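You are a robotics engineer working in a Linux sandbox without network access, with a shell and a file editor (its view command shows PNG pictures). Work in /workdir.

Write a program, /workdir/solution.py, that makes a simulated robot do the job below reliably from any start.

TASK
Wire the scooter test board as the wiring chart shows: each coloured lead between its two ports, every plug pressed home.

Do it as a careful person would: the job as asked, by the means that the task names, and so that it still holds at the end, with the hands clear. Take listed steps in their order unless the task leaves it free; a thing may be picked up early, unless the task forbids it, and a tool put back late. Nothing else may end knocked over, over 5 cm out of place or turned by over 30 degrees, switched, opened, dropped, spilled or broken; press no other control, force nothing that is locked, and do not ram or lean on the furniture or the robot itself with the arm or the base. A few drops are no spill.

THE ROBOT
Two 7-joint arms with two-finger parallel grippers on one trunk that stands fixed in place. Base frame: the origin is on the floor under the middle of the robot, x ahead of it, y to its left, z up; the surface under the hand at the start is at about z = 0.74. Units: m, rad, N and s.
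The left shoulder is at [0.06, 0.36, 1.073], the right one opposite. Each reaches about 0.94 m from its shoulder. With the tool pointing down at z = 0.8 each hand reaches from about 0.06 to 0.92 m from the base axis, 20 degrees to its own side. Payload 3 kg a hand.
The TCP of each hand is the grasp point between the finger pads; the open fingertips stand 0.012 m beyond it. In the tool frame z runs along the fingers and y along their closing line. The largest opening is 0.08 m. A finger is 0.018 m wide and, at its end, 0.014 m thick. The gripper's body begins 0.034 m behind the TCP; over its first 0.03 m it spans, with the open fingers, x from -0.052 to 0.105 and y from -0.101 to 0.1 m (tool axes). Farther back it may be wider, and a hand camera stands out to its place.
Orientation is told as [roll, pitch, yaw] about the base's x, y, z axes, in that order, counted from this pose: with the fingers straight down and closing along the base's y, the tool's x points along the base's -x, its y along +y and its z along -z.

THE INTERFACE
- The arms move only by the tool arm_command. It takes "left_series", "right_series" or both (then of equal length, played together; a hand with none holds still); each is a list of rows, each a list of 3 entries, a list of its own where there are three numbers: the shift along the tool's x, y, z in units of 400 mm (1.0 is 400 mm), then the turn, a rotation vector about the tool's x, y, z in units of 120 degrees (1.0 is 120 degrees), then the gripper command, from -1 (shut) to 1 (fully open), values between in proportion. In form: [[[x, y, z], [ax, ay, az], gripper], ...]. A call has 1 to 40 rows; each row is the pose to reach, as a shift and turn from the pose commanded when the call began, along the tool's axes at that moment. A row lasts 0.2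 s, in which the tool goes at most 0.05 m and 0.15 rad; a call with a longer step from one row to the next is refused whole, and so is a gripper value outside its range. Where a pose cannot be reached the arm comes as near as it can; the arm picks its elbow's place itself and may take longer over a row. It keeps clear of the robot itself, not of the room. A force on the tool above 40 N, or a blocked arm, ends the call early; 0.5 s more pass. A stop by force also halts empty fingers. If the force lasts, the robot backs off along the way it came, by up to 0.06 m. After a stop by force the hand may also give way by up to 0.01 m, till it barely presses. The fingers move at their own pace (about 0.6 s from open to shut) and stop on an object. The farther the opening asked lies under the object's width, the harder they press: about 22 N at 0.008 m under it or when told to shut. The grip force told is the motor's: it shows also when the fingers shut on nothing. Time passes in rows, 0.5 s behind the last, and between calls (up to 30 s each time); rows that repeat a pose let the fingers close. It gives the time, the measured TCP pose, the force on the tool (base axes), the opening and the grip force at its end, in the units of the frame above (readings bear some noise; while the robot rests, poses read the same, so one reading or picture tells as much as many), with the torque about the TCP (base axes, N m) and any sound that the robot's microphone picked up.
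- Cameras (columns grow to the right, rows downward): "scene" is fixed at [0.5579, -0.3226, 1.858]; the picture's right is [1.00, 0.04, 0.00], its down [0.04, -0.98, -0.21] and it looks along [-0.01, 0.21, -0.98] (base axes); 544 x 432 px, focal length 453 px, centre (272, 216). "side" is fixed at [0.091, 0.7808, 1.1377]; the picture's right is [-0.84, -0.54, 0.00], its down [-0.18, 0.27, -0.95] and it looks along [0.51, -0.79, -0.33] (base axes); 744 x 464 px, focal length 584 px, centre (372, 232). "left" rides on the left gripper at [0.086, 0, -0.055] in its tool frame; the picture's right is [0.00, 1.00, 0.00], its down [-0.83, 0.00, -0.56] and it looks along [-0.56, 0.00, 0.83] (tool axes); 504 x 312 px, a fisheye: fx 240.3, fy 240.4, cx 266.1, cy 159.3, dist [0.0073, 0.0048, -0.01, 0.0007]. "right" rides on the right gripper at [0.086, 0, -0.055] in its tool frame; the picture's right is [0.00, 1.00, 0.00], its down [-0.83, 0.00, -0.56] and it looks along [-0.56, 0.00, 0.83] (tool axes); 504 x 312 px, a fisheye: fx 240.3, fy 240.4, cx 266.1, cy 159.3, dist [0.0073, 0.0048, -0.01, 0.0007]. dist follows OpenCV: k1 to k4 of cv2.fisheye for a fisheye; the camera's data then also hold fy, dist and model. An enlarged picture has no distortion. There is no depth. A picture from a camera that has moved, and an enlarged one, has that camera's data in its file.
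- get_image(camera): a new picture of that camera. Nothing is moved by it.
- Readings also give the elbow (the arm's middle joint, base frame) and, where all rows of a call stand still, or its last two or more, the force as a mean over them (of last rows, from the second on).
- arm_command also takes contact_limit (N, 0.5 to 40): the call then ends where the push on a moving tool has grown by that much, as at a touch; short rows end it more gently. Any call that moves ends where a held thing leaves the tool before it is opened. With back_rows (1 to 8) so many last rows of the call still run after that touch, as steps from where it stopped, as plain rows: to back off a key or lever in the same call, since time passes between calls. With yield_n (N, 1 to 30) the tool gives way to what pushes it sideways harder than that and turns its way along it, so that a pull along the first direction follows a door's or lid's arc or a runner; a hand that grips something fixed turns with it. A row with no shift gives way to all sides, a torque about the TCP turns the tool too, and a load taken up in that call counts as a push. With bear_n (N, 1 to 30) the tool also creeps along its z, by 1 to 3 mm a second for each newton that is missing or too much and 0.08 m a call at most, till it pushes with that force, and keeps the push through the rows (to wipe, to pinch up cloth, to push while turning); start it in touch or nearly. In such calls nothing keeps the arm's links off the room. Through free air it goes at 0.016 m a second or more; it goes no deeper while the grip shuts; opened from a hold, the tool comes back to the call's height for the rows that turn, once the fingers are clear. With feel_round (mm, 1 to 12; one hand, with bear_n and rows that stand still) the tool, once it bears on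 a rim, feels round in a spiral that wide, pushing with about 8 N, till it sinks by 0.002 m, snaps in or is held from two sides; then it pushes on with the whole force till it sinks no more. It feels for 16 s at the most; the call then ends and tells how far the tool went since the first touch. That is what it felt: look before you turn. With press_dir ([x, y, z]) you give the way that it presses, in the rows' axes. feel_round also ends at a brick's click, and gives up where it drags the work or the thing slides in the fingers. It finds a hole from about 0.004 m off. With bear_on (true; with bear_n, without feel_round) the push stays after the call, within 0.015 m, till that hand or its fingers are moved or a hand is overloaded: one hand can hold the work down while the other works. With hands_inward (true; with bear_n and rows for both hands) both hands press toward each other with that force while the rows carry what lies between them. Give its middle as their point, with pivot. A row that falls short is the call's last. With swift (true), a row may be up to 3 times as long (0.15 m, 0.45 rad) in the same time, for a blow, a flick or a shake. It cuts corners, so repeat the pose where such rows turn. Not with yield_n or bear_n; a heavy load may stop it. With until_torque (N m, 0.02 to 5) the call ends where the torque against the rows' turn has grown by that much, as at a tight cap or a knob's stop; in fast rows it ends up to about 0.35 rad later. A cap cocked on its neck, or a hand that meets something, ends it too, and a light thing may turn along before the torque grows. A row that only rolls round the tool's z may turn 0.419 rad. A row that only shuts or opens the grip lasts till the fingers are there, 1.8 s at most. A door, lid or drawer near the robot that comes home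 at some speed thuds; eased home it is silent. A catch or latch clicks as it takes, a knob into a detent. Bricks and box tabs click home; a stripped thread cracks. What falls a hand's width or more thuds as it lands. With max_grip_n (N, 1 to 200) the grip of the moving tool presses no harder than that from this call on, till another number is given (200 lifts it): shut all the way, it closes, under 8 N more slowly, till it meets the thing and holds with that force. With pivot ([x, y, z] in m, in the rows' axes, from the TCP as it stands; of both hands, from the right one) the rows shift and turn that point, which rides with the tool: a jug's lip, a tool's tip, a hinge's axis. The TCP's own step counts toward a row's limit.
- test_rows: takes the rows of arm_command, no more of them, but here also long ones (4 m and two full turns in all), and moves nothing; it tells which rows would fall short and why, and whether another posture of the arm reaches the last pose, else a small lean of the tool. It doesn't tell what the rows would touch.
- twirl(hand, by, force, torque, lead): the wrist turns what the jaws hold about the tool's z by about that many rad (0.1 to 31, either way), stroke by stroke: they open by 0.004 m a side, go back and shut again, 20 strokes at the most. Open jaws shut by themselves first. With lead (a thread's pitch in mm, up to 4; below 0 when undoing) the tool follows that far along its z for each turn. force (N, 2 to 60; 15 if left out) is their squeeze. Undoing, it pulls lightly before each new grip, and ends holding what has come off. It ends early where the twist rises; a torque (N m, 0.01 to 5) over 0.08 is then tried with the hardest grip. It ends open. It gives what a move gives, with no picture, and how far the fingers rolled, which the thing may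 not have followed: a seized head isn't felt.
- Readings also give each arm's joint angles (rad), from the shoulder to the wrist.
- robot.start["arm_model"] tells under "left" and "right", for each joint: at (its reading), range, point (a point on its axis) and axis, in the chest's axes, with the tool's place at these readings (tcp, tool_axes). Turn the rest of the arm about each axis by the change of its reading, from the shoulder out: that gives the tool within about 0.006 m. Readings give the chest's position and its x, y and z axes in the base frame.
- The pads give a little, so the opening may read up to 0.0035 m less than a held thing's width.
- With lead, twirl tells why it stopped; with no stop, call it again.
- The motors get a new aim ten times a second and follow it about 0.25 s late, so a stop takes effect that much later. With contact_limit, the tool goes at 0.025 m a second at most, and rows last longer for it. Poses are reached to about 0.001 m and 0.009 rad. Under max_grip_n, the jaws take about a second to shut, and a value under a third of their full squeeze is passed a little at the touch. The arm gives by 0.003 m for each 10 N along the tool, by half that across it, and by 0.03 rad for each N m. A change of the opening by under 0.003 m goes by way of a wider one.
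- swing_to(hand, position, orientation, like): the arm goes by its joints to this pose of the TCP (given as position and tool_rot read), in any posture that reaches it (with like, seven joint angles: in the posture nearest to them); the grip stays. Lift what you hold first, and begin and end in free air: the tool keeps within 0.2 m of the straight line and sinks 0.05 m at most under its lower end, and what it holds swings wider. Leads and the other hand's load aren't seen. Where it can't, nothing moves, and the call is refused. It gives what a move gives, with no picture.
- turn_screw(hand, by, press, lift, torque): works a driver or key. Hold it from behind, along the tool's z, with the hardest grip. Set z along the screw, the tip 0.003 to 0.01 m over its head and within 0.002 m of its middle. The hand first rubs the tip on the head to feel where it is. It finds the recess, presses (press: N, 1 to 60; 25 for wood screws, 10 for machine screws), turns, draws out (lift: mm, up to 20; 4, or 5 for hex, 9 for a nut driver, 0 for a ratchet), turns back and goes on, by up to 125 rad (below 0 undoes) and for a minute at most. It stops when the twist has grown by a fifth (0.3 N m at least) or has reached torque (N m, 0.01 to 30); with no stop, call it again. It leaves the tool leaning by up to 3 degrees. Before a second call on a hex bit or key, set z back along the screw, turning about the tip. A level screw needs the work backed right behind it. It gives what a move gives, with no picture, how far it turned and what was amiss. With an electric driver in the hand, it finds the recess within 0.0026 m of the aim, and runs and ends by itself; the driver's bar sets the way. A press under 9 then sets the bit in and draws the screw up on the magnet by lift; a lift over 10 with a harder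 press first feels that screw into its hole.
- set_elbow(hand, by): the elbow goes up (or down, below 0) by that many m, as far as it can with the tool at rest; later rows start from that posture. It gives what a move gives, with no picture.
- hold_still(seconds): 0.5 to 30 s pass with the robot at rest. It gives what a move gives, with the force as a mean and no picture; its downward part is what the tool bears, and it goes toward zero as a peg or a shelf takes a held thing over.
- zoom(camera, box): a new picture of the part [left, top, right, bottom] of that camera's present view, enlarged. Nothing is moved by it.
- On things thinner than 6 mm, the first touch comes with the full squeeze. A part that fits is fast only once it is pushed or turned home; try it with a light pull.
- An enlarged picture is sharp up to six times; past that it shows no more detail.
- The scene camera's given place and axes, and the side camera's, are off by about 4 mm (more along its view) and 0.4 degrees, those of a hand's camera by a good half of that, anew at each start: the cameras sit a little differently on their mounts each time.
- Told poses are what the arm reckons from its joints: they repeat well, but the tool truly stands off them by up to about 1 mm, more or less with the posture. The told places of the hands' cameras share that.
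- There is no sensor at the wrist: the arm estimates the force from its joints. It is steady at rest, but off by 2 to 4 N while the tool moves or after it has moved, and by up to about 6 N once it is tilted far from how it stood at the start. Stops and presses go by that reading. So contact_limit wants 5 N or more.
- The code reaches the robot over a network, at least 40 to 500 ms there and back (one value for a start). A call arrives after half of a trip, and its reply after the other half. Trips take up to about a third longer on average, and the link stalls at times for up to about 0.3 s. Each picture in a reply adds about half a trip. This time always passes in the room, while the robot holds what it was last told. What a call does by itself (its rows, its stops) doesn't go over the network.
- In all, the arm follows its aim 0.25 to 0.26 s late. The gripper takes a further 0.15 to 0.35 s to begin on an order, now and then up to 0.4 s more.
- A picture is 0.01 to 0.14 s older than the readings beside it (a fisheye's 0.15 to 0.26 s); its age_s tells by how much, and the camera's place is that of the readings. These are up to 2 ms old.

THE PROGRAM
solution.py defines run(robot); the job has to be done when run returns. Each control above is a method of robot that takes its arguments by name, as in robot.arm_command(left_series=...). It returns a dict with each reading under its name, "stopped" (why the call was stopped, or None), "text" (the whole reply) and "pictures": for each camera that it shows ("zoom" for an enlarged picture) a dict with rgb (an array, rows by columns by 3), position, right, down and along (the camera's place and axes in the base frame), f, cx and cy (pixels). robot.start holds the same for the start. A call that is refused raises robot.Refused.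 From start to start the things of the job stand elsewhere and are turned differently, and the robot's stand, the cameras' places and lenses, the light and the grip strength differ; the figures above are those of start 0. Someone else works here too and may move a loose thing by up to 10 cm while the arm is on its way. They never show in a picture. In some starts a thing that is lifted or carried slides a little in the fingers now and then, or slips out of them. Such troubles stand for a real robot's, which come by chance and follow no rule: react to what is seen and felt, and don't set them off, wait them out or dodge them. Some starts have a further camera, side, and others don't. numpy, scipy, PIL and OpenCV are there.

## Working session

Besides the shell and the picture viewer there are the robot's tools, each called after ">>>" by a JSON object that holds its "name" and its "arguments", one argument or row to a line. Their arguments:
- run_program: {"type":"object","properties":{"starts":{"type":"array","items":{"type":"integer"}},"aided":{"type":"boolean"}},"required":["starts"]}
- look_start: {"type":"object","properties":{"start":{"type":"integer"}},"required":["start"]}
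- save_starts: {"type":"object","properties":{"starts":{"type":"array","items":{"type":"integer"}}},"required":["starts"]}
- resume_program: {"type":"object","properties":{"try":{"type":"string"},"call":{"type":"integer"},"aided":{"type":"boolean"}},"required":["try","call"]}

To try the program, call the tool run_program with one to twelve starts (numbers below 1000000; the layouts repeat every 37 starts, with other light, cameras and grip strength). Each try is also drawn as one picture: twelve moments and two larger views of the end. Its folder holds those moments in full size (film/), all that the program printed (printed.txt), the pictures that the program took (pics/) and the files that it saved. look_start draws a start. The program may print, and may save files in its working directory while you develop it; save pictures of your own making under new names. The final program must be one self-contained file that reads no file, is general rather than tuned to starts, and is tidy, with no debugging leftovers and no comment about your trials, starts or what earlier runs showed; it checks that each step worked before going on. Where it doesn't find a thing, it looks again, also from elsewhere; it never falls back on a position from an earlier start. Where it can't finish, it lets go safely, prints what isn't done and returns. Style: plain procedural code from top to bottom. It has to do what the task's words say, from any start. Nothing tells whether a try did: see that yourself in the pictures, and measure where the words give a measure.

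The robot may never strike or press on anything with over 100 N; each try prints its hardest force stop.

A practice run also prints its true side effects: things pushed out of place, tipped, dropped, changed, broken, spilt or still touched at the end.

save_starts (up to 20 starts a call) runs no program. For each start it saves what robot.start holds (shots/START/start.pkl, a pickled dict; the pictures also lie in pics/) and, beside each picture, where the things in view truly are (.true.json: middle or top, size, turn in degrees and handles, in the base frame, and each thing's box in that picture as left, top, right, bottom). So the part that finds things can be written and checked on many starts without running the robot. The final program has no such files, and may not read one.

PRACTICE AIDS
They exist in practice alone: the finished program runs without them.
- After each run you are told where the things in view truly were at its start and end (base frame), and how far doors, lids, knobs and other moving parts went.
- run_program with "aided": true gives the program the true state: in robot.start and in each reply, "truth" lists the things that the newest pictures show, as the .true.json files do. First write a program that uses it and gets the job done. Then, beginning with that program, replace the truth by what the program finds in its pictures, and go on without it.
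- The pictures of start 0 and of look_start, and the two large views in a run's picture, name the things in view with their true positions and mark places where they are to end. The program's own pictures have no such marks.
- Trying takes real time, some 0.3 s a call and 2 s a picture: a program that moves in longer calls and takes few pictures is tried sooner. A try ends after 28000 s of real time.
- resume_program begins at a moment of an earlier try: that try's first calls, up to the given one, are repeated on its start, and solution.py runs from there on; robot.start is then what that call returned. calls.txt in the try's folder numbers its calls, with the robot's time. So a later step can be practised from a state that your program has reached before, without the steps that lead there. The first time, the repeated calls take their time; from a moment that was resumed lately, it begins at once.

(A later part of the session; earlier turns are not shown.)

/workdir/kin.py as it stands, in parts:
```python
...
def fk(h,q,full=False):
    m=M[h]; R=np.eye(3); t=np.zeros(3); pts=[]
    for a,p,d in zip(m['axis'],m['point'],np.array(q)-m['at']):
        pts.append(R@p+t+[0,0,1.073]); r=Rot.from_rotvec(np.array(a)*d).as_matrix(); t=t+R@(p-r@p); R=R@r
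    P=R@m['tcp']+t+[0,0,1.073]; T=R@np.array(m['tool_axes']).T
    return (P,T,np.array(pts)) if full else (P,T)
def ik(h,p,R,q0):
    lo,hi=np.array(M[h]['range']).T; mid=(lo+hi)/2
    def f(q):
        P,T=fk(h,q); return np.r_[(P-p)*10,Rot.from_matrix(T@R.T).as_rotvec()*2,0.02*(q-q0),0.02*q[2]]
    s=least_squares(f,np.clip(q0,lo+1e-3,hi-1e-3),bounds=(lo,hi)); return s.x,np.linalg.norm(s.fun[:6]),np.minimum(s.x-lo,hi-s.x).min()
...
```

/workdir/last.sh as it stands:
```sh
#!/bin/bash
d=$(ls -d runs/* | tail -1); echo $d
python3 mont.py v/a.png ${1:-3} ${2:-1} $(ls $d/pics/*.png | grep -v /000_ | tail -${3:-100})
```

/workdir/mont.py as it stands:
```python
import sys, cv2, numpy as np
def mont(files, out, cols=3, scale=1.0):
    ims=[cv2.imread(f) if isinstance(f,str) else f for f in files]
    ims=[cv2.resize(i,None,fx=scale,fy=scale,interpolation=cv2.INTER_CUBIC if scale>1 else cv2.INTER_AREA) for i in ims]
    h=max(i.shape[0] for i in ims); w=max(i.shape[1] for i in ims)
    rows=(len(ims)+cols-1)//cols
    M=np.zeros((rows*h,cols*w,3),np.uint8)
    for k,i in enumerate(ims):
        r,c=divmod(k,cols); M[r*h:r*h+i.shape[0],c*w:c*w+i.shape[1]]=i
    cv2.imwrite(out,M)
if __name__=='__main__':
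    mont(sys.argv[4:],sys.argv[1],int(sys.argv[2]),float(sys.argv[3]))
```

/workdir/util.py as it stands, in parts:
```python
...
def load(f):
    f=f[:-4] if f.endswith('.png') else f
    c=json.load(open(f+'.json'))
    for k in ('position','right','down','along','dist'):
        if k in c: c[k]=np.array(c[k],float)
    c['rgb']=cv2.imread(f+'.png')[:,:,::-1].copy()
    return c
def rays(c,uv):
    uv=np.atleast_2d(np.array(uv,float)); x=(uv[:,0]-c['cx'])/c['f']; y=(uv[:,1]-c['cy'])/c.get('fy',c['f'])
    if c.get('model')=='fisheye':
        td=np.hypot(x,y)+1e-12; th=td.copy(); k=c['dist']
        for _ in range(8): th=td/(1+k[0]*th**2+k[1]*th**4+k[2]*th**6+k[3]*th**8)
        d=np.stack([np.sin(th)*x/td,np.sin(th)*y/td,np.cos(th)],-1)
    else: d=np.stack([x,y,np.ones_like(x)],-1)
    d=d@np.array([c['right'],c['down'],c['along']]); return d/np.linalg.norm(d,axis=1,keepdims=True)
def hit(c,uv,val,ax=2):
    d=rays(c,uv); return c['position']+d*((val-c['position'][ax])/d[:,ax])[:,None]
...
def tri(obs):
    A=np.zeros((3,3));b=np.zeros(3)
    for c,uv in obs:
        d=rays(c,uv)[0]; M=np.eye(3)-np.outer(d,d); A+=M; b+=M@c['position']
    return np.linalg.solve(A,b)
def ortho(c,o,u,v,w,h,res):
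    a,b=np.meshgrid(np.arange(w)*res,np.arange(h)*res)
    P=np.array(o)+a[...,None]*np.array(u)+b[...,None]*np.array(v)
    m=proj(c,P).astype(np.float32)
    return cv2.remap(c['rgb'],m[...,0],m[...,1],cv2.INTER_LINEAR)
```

>>> {"name": "resume_program", "arguments": {
  "try": "007_start0",
  "call": 17,
  "aided": true
}}

```text
start 0: the program ran to its end; ended at 59 s after 30 calls; force stops 0; side effects: none; picture: runs/008_start0/film.png
truly, at the start (base frame, m): orange patch lead middle [0.646, 0.169, 0.743]; orange plug middle [0.499, 0.165, 0.746], turned -88.0 degrees; orange plug middle [0.793, 0.173, 0.746], turned -88.0 degrees; yellow patch lead middle [0.618, 0.204, 0.743]; yellow plug middle [0.471, 0.198, 0.746], turned -88.0 degrees; yellow plug middle [0.765, 0.21, 0.746], turned -88.0 degrees; purple patch lead middle [0.637, 0.26, 0.743]; purple plug middle [0.49, 0.262, 0.746], turned -91.0 degrees; purple plug middle [0.784, 0.257, 0.746], turned -91.0 degrees; brown patch lead middle [0.629, 0.314, 0.743]; brown plug middle [0.481, 0.32, 0.746], turned -92.0 degrees; brown plug middle [0.776, 0.308, 0.746], turned -92.0 degrees; black patch lead middle [0.625, 0.378, 0.743]; black plug middle [0.479, 0.388, 0.746], turned -94.0 degrees; black plug middle [0.772, 0.368, 0.746], turned -94.0 degrees; green patch lead middle [0.638, -0.321, 0.743]
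truly, at the end (base frame, m): orange patch lead middle [0.646, 0.169, 0.743]; orange plug middle [0.498, 0.165, 0.747], turned -90.0 degrees; orange plug middle [0.793, 0.173, 0.747], turned -89.0 degrees; yellow patch lead middle [0.606, 0.108, 0.787]; yellow plug middle [0.549, 0.102, 0.778], turned -84.0 degrees; yellow plug middle [0.55, 0.166, 0.751], turned -114.0 degrees; purple patch lead middle [0.637, 0.26, 0.743]; purple plug middle [0.49, 0.262, 0.746], turned -91.0 degrees; purple plug middle [0.784, 0.257, 0.746], turned -91.0 degrees; brown patch lead middle [0.629, 0.314, 0.743]; brown plug middle [0.481, 0.32, 0.746], turned -92.0 degrees; brown plug middle [0.776, 0.308, 0.746], turned -92.0 degrees; black patch lead middle [0.625, 0.378, 0.743]; black plug middle [0.479, 0.388, 0.746], turned -94.0 degrees; black plug middle [0.772, 0.368, 0.746], turned -94.0 degrees; green patch lead middle [0.638, -0.321, 0.743]
.002, -0.004, 0.002] F [1.1, -1.5, -1.4] w 0.0295 g 0.1 stop None []
 t 30.9 right p [0.5479, 0.1027, 0.8005] rot [0.005, 0.004, 0.0] F [-0.9, 0.1, -1.4] w 0.0122 g 21.7 stop None []
0.034 t 32.7 right p [0.5479, 0.1027, 0.7976] rot [0.005, 0.004, 0.0] F [-1.1, -1.4, -0.3] w 0.0122 g 21.9 stop None []
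0.032 t 34.0 right p [0.5482, 0.1025, 0.7959] rot [0.005, 0.004, 0.0] F [-0.4, -1.7, 0.4] w 0.0122 g 22.0 stop None []
0.030 t 35.4 right p [0.5483, 0.1026, 0.7952] rot [0.005, 0.004, 0.0] F [-0.4, -1.6, 3.7] w 0.0119 g 22.0 stop None []
0.028 t 36.8 right p [0.5484, 0.1026, 0.7939] rot [0.005, 0.004, 0.0] F [-1.1, -1.4, 4.8] w 0.0119 g 22.0 stop None []
0.026 t 38.1 right p [0.5487, 0.1026, 0.793] rot [0.005, 0.004, 0.0] F [-1.6, -2.9, 7.8] w 0.0119 g 21.9 stop None []
0.024 t 39.5 right p [0.5484, 0.1027, 0.7925] rot [0.005, 0.002, 0.0] F [-0.8, -2.7, 9.2] w 0.0119 g 22.3 stop None []
0.022 t 40.9 right p [0.5488, 0.1027, 0.7876] rot [0.0, -0.002, -0.002] F [-0.5, -1.3, 11.2] w 0.0119 g 22.4 stop None ['heard: snap']
0.020 t 42.3 right p [0.5489, 0.1028, 0.7876] rot [0.0, 0.0, -0.002] F [-1.8, -2.0, 14.5] w 0.0122 g 22.1 stop None []
0.024 t 43.8 right p [0.5489, 0.1028, 0.7876] rot [0.0, 0.0, -0.002] F [-0.3, -0.1, 9.2] w 0.0119 g 22.6 stop None []
0.026 t 45.1 right p [0.5489, 0.1027, 0.7876] rot [0.0, 0.0, -0.002] F [1.6, 1.2, 4.7] w 0.0119 g 21.4 stop None []
0.028 t 46.5 right p [0.5489, 0.1027, 0.7876] rot [0.002, -0.002, -0.002] F [3.0, 3.4, 0.7] w 0.0119 g 21.8 stop None []
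0.030 t 47.9 right p [0.5468, 0.102, 0.7887] rot [0.0, 0.0, -0.001] F [5.9, 4.9, -9.0] w 0.0122 g 22.1 stop None []
0.032 t 49.2 right p [0.5474, 0.1016, 0.8009] rot [-0.003, 0.002, 0.007] F [-1.6, -0.7, -1.0] w 0.0122 g 22.1 stop None ['heard: pop']
0.034 t 50.6 right p [0.5476, 0.1015, 0.7975] rot [-0.004, 0.002, -0.002] F [-1.1, -0.4, -0.2] w 0.0122 g 22.7 stop None []
 t 51.8 right p [0.5473, 0.1018, 0.8007] rot [-0.004, 0.002, -0.002] F [-1.2, -0.8, -1.1] w 0.0122 g 22.0 stop None []
 t 53.0 right p [0.5492, 0.1035, 0.8006] rot [-0.004, 0.002, -0.002] F [-1.0, -1.8, -0.2] w 0.0122 g 22.2 stop None []
 t 55.1 right p [0.5509, 0.1033, 0.7868] rot [0.002, -0.005, -0.002] F [-0.2, -3.0, 7.5] w 0.0122 g 22.2 stop None ['heard: snap']
 t 57.4 right p [0.5509, 0.1032, 0.7869] rot [0.0, -0.005, -0.002] F [-0.7, 0.2, -0.6] w 0.0223 g 0.1 stop None []
 t 58.8 right p [0.5496, 0.1029, 0.9322] rot [0.002, 0.002, -0.003] F [-0.8, -1.1, -0.9] w 0.0223 g 0.1 stop None []
81.51360607147217
```

```bash
cd /workdir; ./last.sh 3 0.8 6
```

```text
runs/008_start0
```

View /workdir/v/a.png

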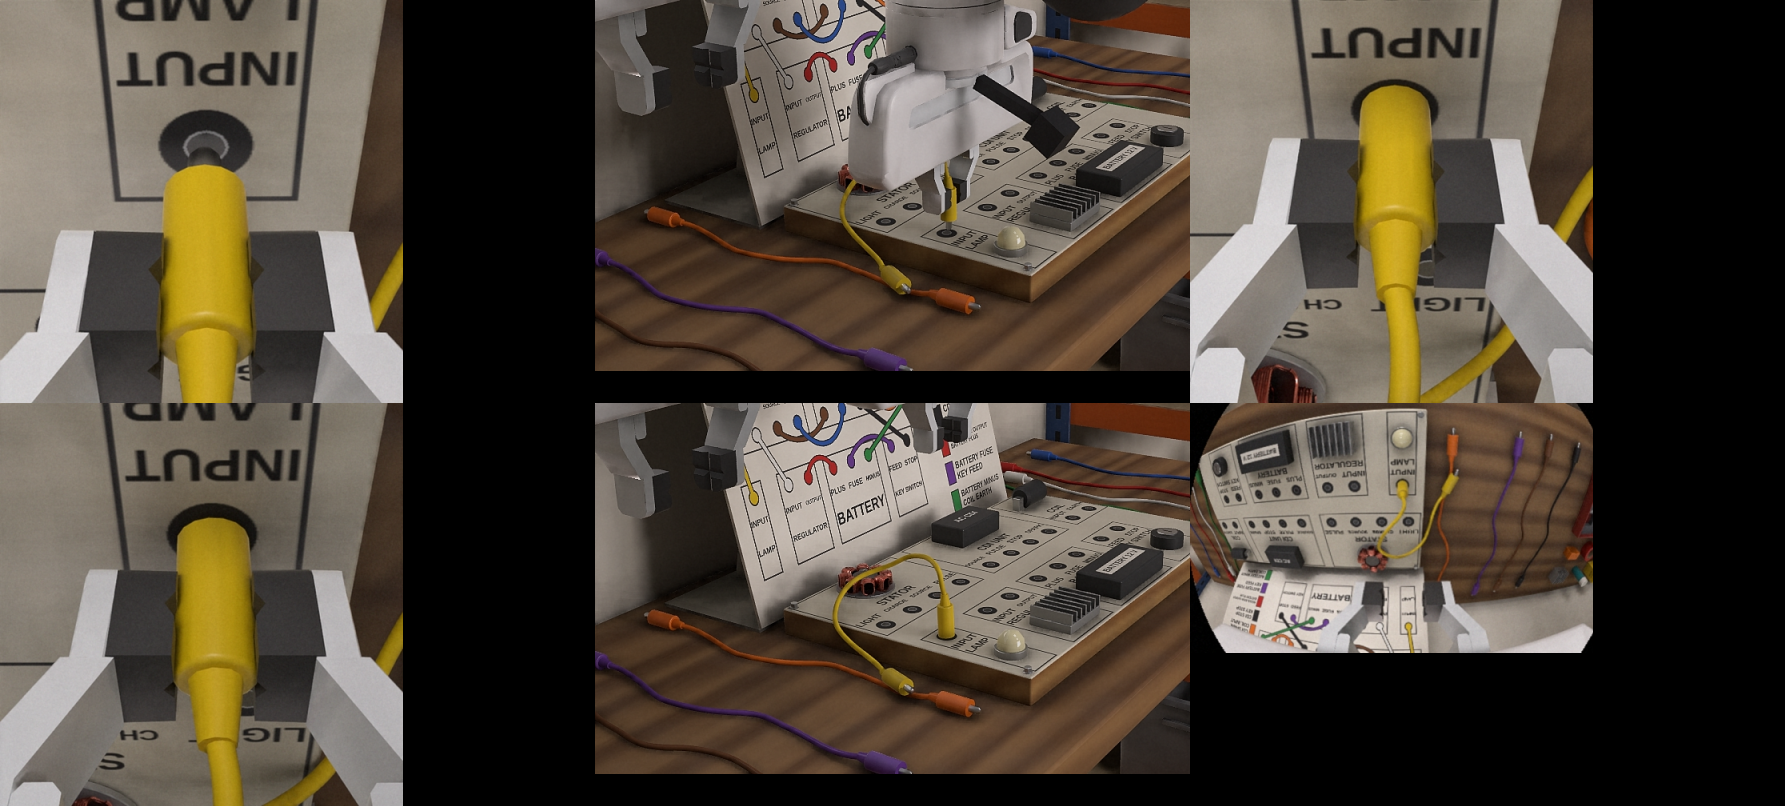

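```bash
cd /workdir
cat > gb.py <<'E'
from util import *
import pickle
PORTS=np.array([(27,y) for y in (180.5,143.5,106.5,69.5,18.5,-18.5,-55.5,-92.5,-143.5,-180.5)]+[(-27,y) for y in (172.5,111.5,74.5,25.5,-11.5,-48.5,-100.5,-137.5)])/1000
def find(cs):
    res=0.002; o=np.array([0.3,-0.5]); R=0
    for c in cs:
        im=ortho(c,[o[0],o[1],0.764],[1,0,0],[0,1,0],300,500,res); g=np.log(cv2.cvtColor(im,cv2.COLOR_RGB2GRAY).astype(np.float32)+8)
        a=cv2.GaussianBlur(g,(0,0),1.5); 
        ring=np.min([np.roll(a,(int(round(6.5*np.sin(t))),int(round(6.5*np.cos(t)))),(0,1)) for t in np.arange(8)*np.pi/4],0)
        R=np.maximum(R,np.clip(ring-a,0,0.5))
    best=(0,)
    for yaw in np.radians(np.arange(-25,25,0.5)):
        P=PORTS@np.array([[np.cos(yaw),np.sin(yaw)],[-np.sin(yaw),np.cos(yaw)]])
        S=sum(np.roll(R,(-int(round(y/res)),-int(round(x/res))),(0,1)) for x,y in P)
        j,i=np.unravel_index(S.argmax(),S.shape)
        if S.max()>best[0]: best=(S.max()/18*18,o[0]+i*res,o[1]+j*res,yaw)
    return best
if __name__=='__main__':
    import json,glob
    out={}
    for s in range(37):
        P=pickle.load(open(f'shots/{s}/start.pkl','rb'))
        b=max(find([P['pictures'][k]]) for k in P['pictures']); out[s]=b
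        Rz=np.array([[np.cos(b[3]),-np.sin(b[3])],[np.sin(b[3]),np.cos(b[3])]])
        T={(t['name'],tuple(t['centre'])) for f in glob.glob(f'shots/{s}/pics/*.true.json') for t in json.load(open(f))['things']}
        L={n.split()[0]:((np.array(c[:2])-b[1:3])@Rz*1000).round().astype(int).tolist() for n,c in T if 'lead' in n}
        print(s,'%.1f %.3f %.3f %.0f'%(b[0],b[1],b[2],np.degrees(b[3])),*[L.get(k) for k in ('orange','black','green')],np.round(P['left_position'],2).tolist(),np.round(P['right_position'],2).tolist(),np.round([P['left_tool_rot'][2],P['right_tool_rot'][2]],1))
    pickle.dump(out,open('boards.pkl','wb'))
E
python3 gb.py
```

```text
0 9.0 0.578 -0.074 -1 [64, 244] [39, 453] [64, -246] [0.67, 0.17, 1.03] [0.46, -0.26, 1.08] [0. 0.]
1 9.0 0.576 -0.066 -0 [23, 228] [39, 445] [76, -249] [0.52, 0.19, 1.09] [0.59, -0.31, 1.09] [0. 0.]
2 9.0 0.528 -0.022 -0 [82, 254] [4, 433] [24, -246] [0.48, 0.18, 1.02] [0.62, -0.28, 1.08] [0. 0.]
3 9.0 0.626 -0.126 -1 [21, 234] [8, 458] [64, -251] [0.41, 0.05, 1.1] [0.47, -0.31, 1.06] [0. 0.]
4 9.0 0.684 -0.016 0 [74, 248] [75, 452] [31, -254] [0.38, 0.63, 1.0] [0.45, -0.27, 1.01] [0. 0.]
5 9.0 0.630 -0.022 -0 [41, 241] [63, 436] [40, -246] [0.59, 0.24, 1.06] [0.58, -0.31, 1.05] [0. 0.]
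6 9.0 0.580 -0.132 -0 [67, 250] [14, 489] [50, -232] [0.65, 0.17, 1.1] [0.5, -0.41, 1.07] [0. 0.]
7 9.0 0.528 -0.026 -0 [78, 251] [57, 473] [76, -230] [0.57, 0.18, 1.07] [0.6, -0.25, 1.1] [0. 0.]
8 9.0 0.630 -0.108 -1 [67, 239] [8, 450] [77, -252] [0.51, 0.08, 1.02] [0.51, -0.35, 1.03] [0. 0.]
9 9.0 0.678 -0.122 -0 [62, 250] [5, 407] [46, -237] [0.41, 0.59, 1.01] [0.5, -0.26, 1.04] [0. 0.]
10 9.0 0.522 0.026 -1 [38, 253] [62, 470] [27, -243] [0.58, 0.23, 1.1] [0.54, -0.19, 1.03] [0. 0.]
11 9.0 0.524 -0.022 -0 [17, 256] [58, 455] [89, -226] [0.62, 0.25, 1.01] [0.49, -0.26, 1.08] [0. 0.]
12 9.0 0.576 -0.068 -0 [34, 257] [46, 442] [32, -258] [0.55, 0.2, 1.05] [0.58, -0.34, 1.05] [0. 0.]
13 9.0 0.624 -0.126 -1 [53, 263] [67, 462] [55, -244] [0.41, 0.59, 1.08] [0.52, -0.3, 0.99] [0. 0.]
14 9.0 0.676 -0.024 -0 [28, 249] [57, 453] [60, -254] [0.56, 0.21, 1.05] [0.56, -0.31, 1.0] [ 0. -0.]
15 9.0 0.534 -0.026 0 [60, 266] [82, 459] [45, -241] [0.5, 0.2, 1.01] [0.58, -0.29, 1.0] [0. 0.]
16 9.0 0.676 -0.086 -2 [51, 262] [51, 495] [38, -235] [0.56, 0.16, 1.09] [0.59, -0.35, 1.0] [-0.  0.]
17 9.0 0.678 -0.028 -0 [47, 258] [7, 449] [56, -252] [0.58, 0.16, 1.05] [0.56, -0.29, 1.05] [0. 0.]
18 9.0 0.626 0.070 -0 [56, 265] [26, 491] [22, -227] [0.56, 0.26, 1.0] [0.52, -0.19, 1.03] [0. 0.]
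19 9.0 0.666 -0.018 -1 [22, 255] [51, 480] [45, -243] [0.55, 0.16, 1.02] [0.61, -0.32, 1.06] [0. 0.]
20 9.0 0.582 -0.076 -0 [6, 249] [14, 462] [16, -251] [0.64, 0.21, 1.03] [0.58, -0.25, 1.01] [0. 0.]
21 9.0 0.638 0.068 -1 [5, 267] [-8, 458] [24, -250] [0.54, 0.27, 1.1] [0.59, -0.13, 1.09] [0. 0.]
22 9.0 0.580 0.032 -1 [46, 244] [56, 448] [29, -253] [0.6, 0.35, 1.05] [0.54, -0.27, 1.1] [0. 0.]
23 9.0 0.520 0.076 -1 [49, 257] [20, 441] [68, -245] [0.5, 0.34, 0.99] [0.65, -0.16, 1.06] [0. 0.]
24 9.0 0.578 -0.022 -0 [54, 234] [-7, 437] [43, -239] [0.63, 0.25, 1.1] [0.62, -0.23, 1.08] [0. 0.]
25 9.0 0.632 0.024 -1 [60, 256] [32, 478] [32, -254] [0.58, 0.32, 1.08] [0.55, -0.2, 1.1] [0. 0.]
26 9.0 0.676 0.028 -1 [48, 266] [20, 439] [85, -245] [0.51, 0.29, 1.05] [0.52, -0.21, 1.02] [0. 0.]
27 9.0 0.524 -0.122 -0 [50, 252] [8, 460] [91, -257] [0.48, 0.06, 1.04] [0.51, -0.41, 1.1] [ 0. -0.]
28 9.0 0.584 -0.076 -1 [65, 257] [17, 460] [32, -257] [0.61, 0.21, 1.09] [0.5, -0.26, 1.02] [0. 0.]
29 9.0 0.676 0.024 -0 [51, 261] [14, 464] [79, -241] [0.44, 0.74, 1.0] [0.64, -0.19, 1.1] [0. 0.]
30 9.0 0.684 -0.118 -1 [49, 232] [17, 472] [36, -246] [0.41, 0.59, 1.06] [0.52, -0.41, 1.07] [-0. -0.]
31 9.0 0.676 -0.072 -0 [17, 256] [15, 459] [11, -222] [0.39, 0.61, 1.03] [0.54, -0.34, 1.01] [ 0. -0.]
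32 9.0 0.580 0.030 -1 [56, 256] [44, 460] [63, -238] [0.47, 0.24, 1.06] [0.64, -0.19, 1.08] [0. 0.]
33 9.0 0.522 0.080 -0 [74, 256] [42, 454] [21, -247] [0.56, 0.28, 1.04] [0.56, -0.11, 1.06] [0. 0.]
34 9.0 0.524 -0.020 -1 [32, 241] [4, 428] [57, -256] [0.64, 0.21, 1.08] [0.52, -0.23, 1.04] [0. 0.]
35 9.0 0.530 0.074 -1 [23, 243] [65, 485] [57, -233] [0.55, 0.29, 1.0] [0.59, -0.1, 1.1] [0. 0.]
36 9.0 0.678 -0.116 -0 [33, 241] [58, 468] [43, -257] [0.57, 0.17, 1.03] [0.53, -0.38, 1.08] [0. 0.]
```

```bash
cd /workdir; python3 - <<'E'
from util import *
import pickle
from mont import mont
B=pickle.load(open('boards.pkl','rb'))
def L(s,k):
    c=load(f'shots/{s}/pics/000_{k}'); c['position']=c['position']-[B[s][1],B[s][2],0]; return c
a=L(0,'side')
print('corner',hit(a,(573,212),0.74),'foot',hit(a,(521,448),0.0))
print('chart tl',tri([(a,(221,97)),(L(1,'side'),(1090-744,60)),(L(4,'scene'),(746-544,504-432))]))
print('chart tr',tri([(a,(365,81)),(L(1,'side'),(1293-744,103)),(L(4,'side'),(587,1036-928))]))
print('chart bl',hit(a,(270,283),0.74))
print('sill end',tri([(L(1,'side'),(1364-744,138)),(L(4,'side'),(655,1068-928)),(L(5,'side'),(1343-744,1076-928))]))
ims=[]
for s in (0,4,9,18,26,20):
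    c=L(s,'scene'); im=ortho(c,[0.4,0.8,0.74],[0,-1,0],[-1,0,0],750,350,0.002).copy()
    for y in np.arange(-0.7,0.81,0.1): cv2.line(im,(int((0.8-y)/0.002),0),(int((0.8-y)/0.002),350),(255,255,0) if abs(y)<0.01 else (90,90,90))
    for x in np.arange(-0.3,0.41,0.1): cv2.line(im,(0,int((0.4-x)/0.002)),(750,int((0.4-x)/0.002)),(255,255,0) if abs(x)<0.01 else (90,90,90))
    ims.append(im[:,:,::-1])
mont(ims,'v/a.png',2)
E
```

```text
corner [[-0.1785 -0.4844  0.74  ]] foot [[-0.0973 -0.5442  0.    ]]
chart tl [0.222  0.1934 1.0363]
chart tr [ 0.2222 -0.2197  1.0326]
chart bl [[0.1381 0.1973 0.74  ]]
sill end [ 0.2903 -0.3011  0.9827]
```

View /workdir/v/a.png

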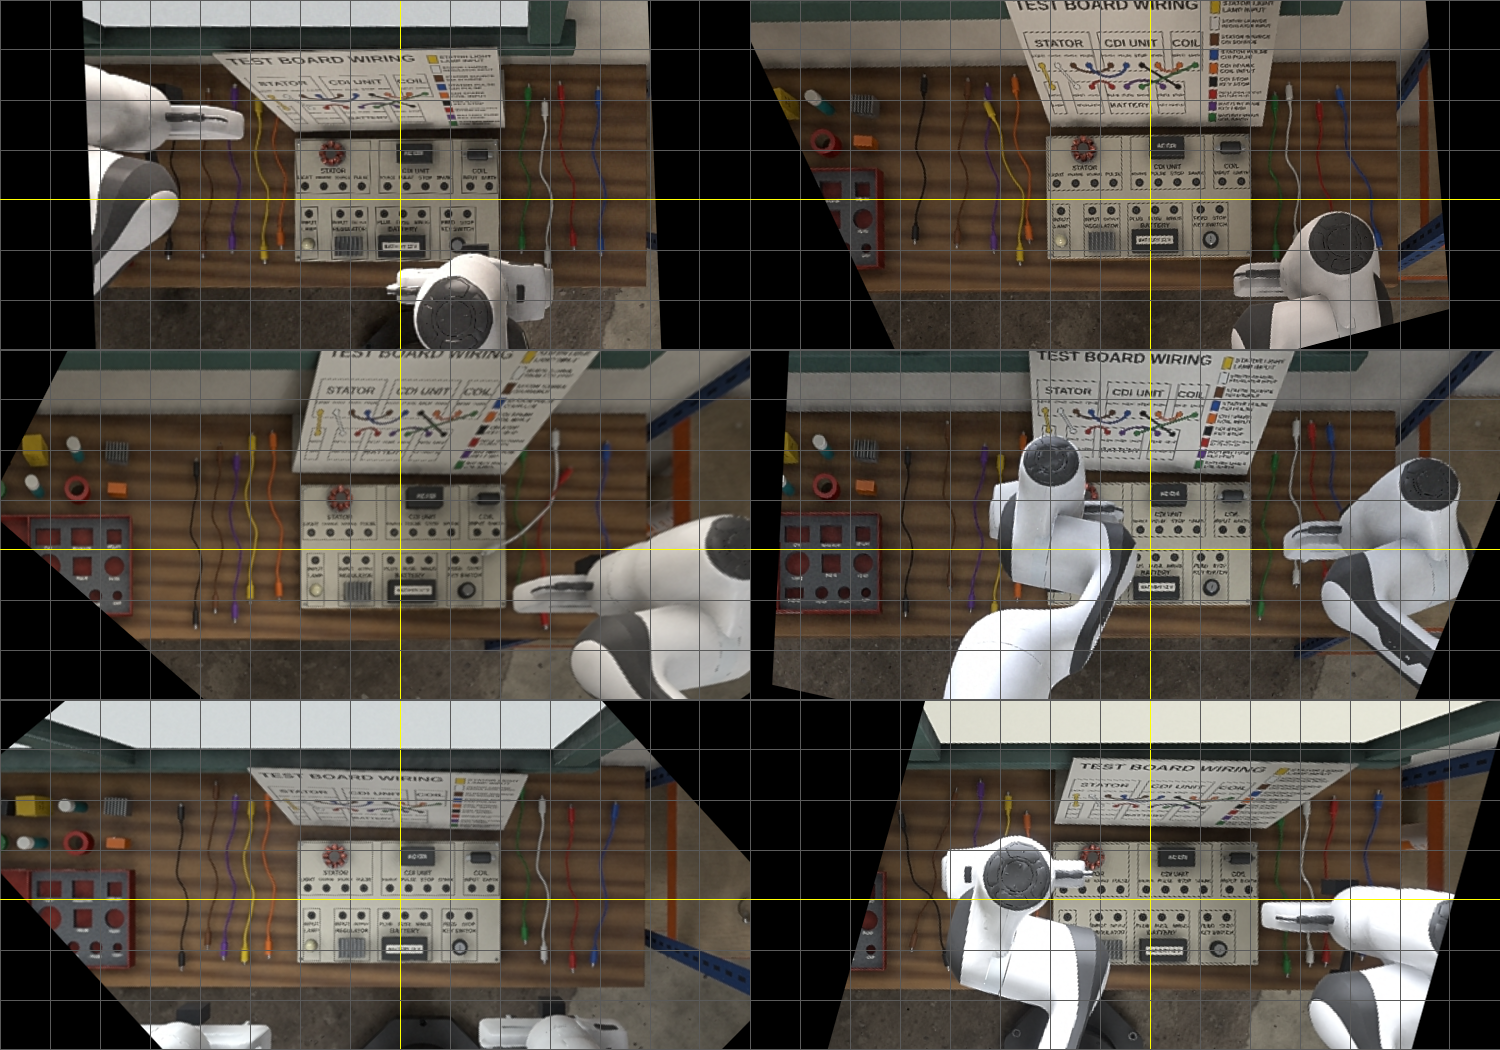

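```bash
cd /workdir
python3 - <<'E'
from util import *
import pickle
from mont import mont
B=pickle.load(open('boards.pkl','rb'))
def L(s,k):
    c=load(f'shots/{s}/pics/000_{k}'); c['position']=c['position']-[B[s][1],B[s][2],0]; return c
ims=[]
for s in range(1,37):
    c=L(s,'right'); im=ortho(c,[0.28,-0.12,0.745],[0,-1,0],[-1,0,0],215,250,0.002).copy()
    cv2.putText(im,str(s),(3,14),0,0.5,(255,255,0))
    for y in (-0.4,-0.45): cv2.line(im,(int((-0.12-y)/0.002),225),(int((-0.12-y)/0.002),250),(255,255,0))
    ims.append(im[:,:,::-1])
mont(ims,'v/a.png',9)
# rack post edges: planes through the camera
for s,pts in [(0,[(541,100),(513,440)]),(0,[(572,20),(531,440)]),(1,[(1455-744,20),(1397-744,440)]),(4,[(735,940-928),(685,1380-928)]),(5,[(1470-744,940-928),(1355-744,1380-928)]),(3,[(1190-744,480-464),(1176-744,920-464)]),(3,[(1210-744,480-464),(1194-744,920-464)])]:
    c=L(s,'side'); d=rays(c,pts); print(s,c['position'][:2],np.degrees(np.arctan2(d[:,1],d[:,0])),[ (c['position']+k*((-0.52-c['position'][1])/k[1]))[0].round(3) for k in d])
E
```

```text
0 [-0.487   0.8548] [-73.0905 -73.4768] [np.float64(-0.069), np.float64(-0.079)]
0 [-0.487   0.8548] [-75.0824 -75.4205] [np.float64(-0.121), np.float64(-0.129)]
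1 [-0.6048 -0.6312] [15.0804 11.126 ] [np.float64(-0.192), np.float64(-0.039)]
4 [-0.6456 -0.7441] [21.2301 18.1941] [np.float64(-0.069), np.float64(0.036)]
5 [-0.6237 -0.6585] [14.2168 14.7993] [np.float64(-0.077), np.float64(-0.099)]
3 [-0.5431 -1.1367] [54.3918 54.3232] [np.float64(-0.101), np.float64(-0.1)]
3 [-0.5431 -1.1367] [52.715  52.4433] [np.float64(-0.074), np.float64(-0.069)]
```

View /workdir/v/a.png

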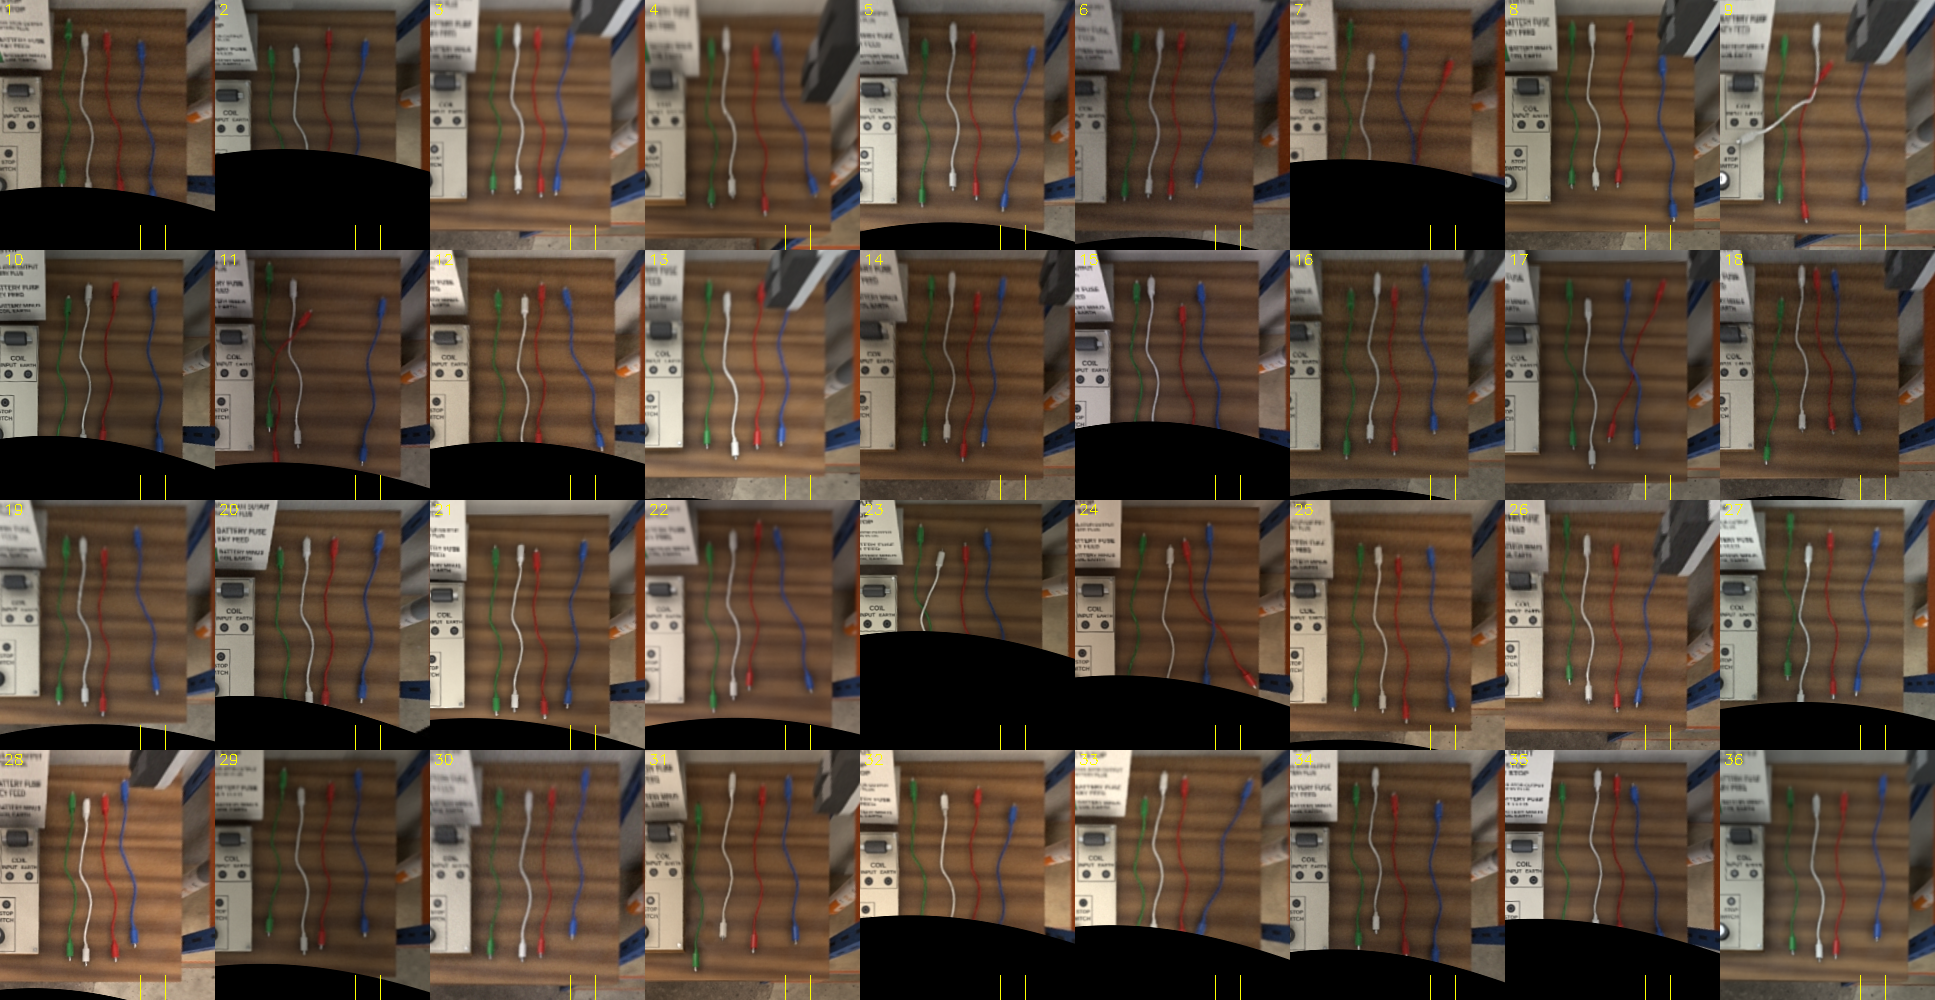

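```bash
cd /workdir; cat > k2.py <<'E'
from kin import *
R0=np.diag([-1.,1,-1])
def tool(y,p): return Rot.from_euler('ZY',[y,p],degrees=True).as_matrix()@R0
def t(n,h,p,y,pt):
    q,e,m=ik(h,np.array(p),tool(y,pt),np.array([0.3,0.1,0,2.2,0,0.8,0.3+np.radians(y)])); P,T,pts=fk(h,q,True)
    print('%-8s'%n,p,y,pt,q.round(2),'err %.3f marg %.2f'%(e,m),'wrist',pts[4].round(2),'elb',pts[3].round(2))
for X in (0.52,0.685):
    for Y in (0.0,-0.07,-0.12): t('insert','left',[round(X+0.027,3),Y,0.787],0,0)
    t('above','left',[round(X+0.027,3),-0.07,0.92],0,0)
    t('hang','left',[X,0.15,1.19],-90,0)
    t('catch','left',[X,-0.07,0.955],-90,-90)
    t('catch','left',[X,-0.07,0.955],-90,-105)
    t('catch','left',[X,-0.07,0.955],-110,-90)
    t('look','left',[X,0.05,1.0],-90,-20)
    for Y in (0,0.2,-0.2):
      z=1.08 if Y==0 else 0.9
      t('present','left',[X,Y,z],-90,-45)
      t('take','left',[X,abs(Y)+0.05,z+0.04],90,52)
E
python3 k2.py
```

```text
insert   [0.547, 0.0, 0.787] 0 0 [ 0.62  0.62  0.02  1.99 -0.02  0.54  0.65] err 0.000 marg 1.05 wrist [0.48 0.05 0.99] elb [0.26 0.21 1.28]
insert   [0.547, -0.07, 0.787] 0 0 [ 0.7   0.72  0.02  1.8  -0.02  0.63  0.74] err 0.000 marg 1.01 wrist [ 0.48 -0.01  0.99] elb [0.26 0.18 1.26]
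insert   [0.547, -0.12, 0.787] 0 0 [ 0.76  0.8   0.02  1.64 -0.02  0.7   0.79] err 0.000 marg 0.93 wrist [ 0.49 -0.06  0.99] elb [0.27 0.16 1.23]
above    [0.547, -0.07, 0.92] 0 0 [ 0.67  0.47  0.06  1.81 -0.04  0.86  0.75] err 0.000 marg 1.23 wrist [ 0.48 -0.01  1.13] elb [0.23 0.22 1.32]
hang     [0.52, 0.15, 1.19] -90 0 [ 0.38 -0.18  0.05  1.97  0.01  1.35 -1.15] err 0.000 marg 1.07 wrist [0.44 0.19 1.4 ] elb [0.08 0.35 1.4 ]
catch    [0.52, -0.07, 0.955] -90 -90 [ 0.3   0.45  0.2   2.16  1.95  1.26 -2.69] err 0.001 marg 0.87 wrist [0.48 0.14 1.03] elb [0.26 0.28 1.32]
catch    [0.52, -0.07, 0.955] -90 -105 [ 0.18  0.59  0.28  2.13  1.99  1.51 -2.81] err 0.001 marg 0.84 wrist [0.49 0.15 0.98] elb [0.29 0.29 1.29]
catch    [0.52, -0.07, 0.955] -110 -90 [ 0.14  0.6   0.32  1.95  1.51  1.39 -2.53] err 0.000 marg 1.09 wrist [0.54 0.14 1.03] elb [0.3  0.3  1.29]
look     [0.52, 0.05, 1.0] -90 -20 [ 0.45  0.04  0.09  2.27  0.46  0.7  -1.37] err 0.000 marg 0.77 wrist [0.43 0.14 1.19] elb [0.14 0.31 1.39]
present  [0.52, 0, 1.08] -90 -45 [ 0.47 -0.03  0.07  2.21  1.03  0.79 -1.73] err 0.000 marg 0.82 wrist [0.43 0.14 1.24] elb [0.12 0.32 1.39]
take     [0.52, 0.05, 1.12] 90 52 [ 0.43 -0.14 -0.02  2.26  1.11  0.94  1.31] err 0.000 marg 0.77 wrist [0.43 0.2  1.27] elb [0.1  0.35 1.4 ]
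present  [0.52, 0.2, 0.9] -90 -45 [ 0.13  0.15  0.01  2.43  1.18  0.86 -2.37] err 0.001 marg 0.61 wrist [0.46 0.3  1.09] elb [0.19 0.34 1.37]
take     [0.52, 0.25, 0.9400000000000001] 90 52 [ 0.04  0.08 -0.07  2.43  1.12  1.07  0.73] err 0.001 marg 0.61 wrist [0.46 0.37 1.12] elb [0.17 0.36 1.38]
present  [0.52, -0.2, 0.9] -90 -45 [ 0.39  0.68  0.55  1.82  0.96  0.27 -1.71] err 0.001 marg 0.84 wrist [ 0.43 -0.06  1.05] elb [0.28 0.22 1.27]
take     [0.52, 0.25, 0.9400000000000001] 90 52 [ 0.04  0.08 -0.07  2.43  1.12  1.07  0.73] err 0.001 marg 0.61 wrist [0.46 0.37 1.12] elb [0.17 0.36 1.38]
insert   [0.712, 0.0, 0.787] 0 0 [ 0.5   0.99  0.01  1.28 -0.01  0.87  0.51] err 0.001 marg 0.74 wrist [0.64 0.04 0.99] elb [0.33 0.21 1.18]
insert   [0.712, -0.07, 0.787] 0 0 [ 0.58  1.16  0.01  0.96 -0.01  1.02  0.59] err 0.001 marg 0.57 wrist [ 0.64 -0.02  0.99] elb [0.33 0.18 1.12]
insert   [0.712, -0.12, 0.787] 0 0 [ 0.63  1.42  0.    0.48 -0.    1.22  0.64] err 0.048 marg 0.31 wrist [ 0.64 -0.06  0.99] elb [0.32 0.17 1.04]
above    [0.712, -0.07, 0.92] 0 0 [ 0.57  0.95  0.02  0.99 -0.01  1.2   0.59] err 0.001 marg 0.78 wrist [ 0.64 -0.02  1.13] elb [0.32 0.19 1.19]
hang     [0.685, 0.15, 1.19] -90 0 [ 0.32  0.34  0.01  1.31 -0.    1.49 -1.25] err 0.001 marg 1.21 wrist [0.6  0.18 1.4 ] elb [0.23 0.3  1.34]
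catch    [0.685, -0.07, 0.955] -90 -90 [ 0.09  0.83  0.37  1.58  1.65  1.14 -2.43] err 0.001 marg 0.90 wrist [0.63 0.14 1.02] elb [0.34 0.3  1.23]
catch    [0.685, -0.07, 0.955] -90 -105 [ 0.02  0.95  0.44  1.53  1.73  1.33 -2.54] err 0.001 marg 0.77 wrist [0.64 0.15 0.97] elb [0.36 0.32 1.2 ]
catch    [0.685, -0.07, 0.955] -110 -90 [ 0.03  1.05  0.48  1.24  1.2   1.38 -2.19] err 0.001 marg 0.68 wrist [0.69 0.15 1.01] elb [0.37 0.31 1.17]
look     [0.685, 0.05, 1.0] -90 -20 [ 0.3   0.46  0.12  1.67  0.34  0.91 -1.37] err 0.000 marg 1.27 wrist [0.6  0.14 1.19] elb [0.26 0.29 1.32]
present  [0.685, 0, 1.08] -90 -45 [ 0.22  0.41  0.2   1.64  0.83  0.94 -1.63] err 0.000 marg 1.32 wrist [0.6  0.14 1.23] elb [0.25 0.3  1.33]
take     [0.685, 0.05, 1.12] 90 52 [0.16 0.32 0.15 1.69 0.97 1.07 1.39] err 0.000 marg 0.69 wrist [0.6  0.2  1.26] elb [0.23 0.32 1.35]
present  [0.685, 0.2, 0.9] -90 -45 [-0.07  0.54  0.18  1.86  0.92  0.92 -2.13] err 0.000 marg 1.17 wrist [0.61 0.31 1.08] elb [0.29 0.36 1.3 ]
take     [0.685, 0.25, 0.9400000000000001] 90 52 [-0.15  0.49  0.13  1.85  0.98  1.12  0.94] err 0.000 marg 1.14 wrist [0.61 0.38 1.11] elb [0.28 0.38 1.31]
present  [0.685, -0.2, 0.9] -90 -45 [ 0.42  1.01  0.38  1.18  0.6   0.61 -1.44] err 0.000 marg 0.72 wrist [ 0.6  -0.05  1.04] elb [0.33 0.21 1.18]
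take     [0.685, 0.25, 0.9400000000000001] 90 52 [-0.15  0.49  0.13  1.85  0.98  1.12  0.94] err 0.000 marg 1.14 wrist [0.61 0.38 1.11] elb [0.28 0.38 1.31]
```

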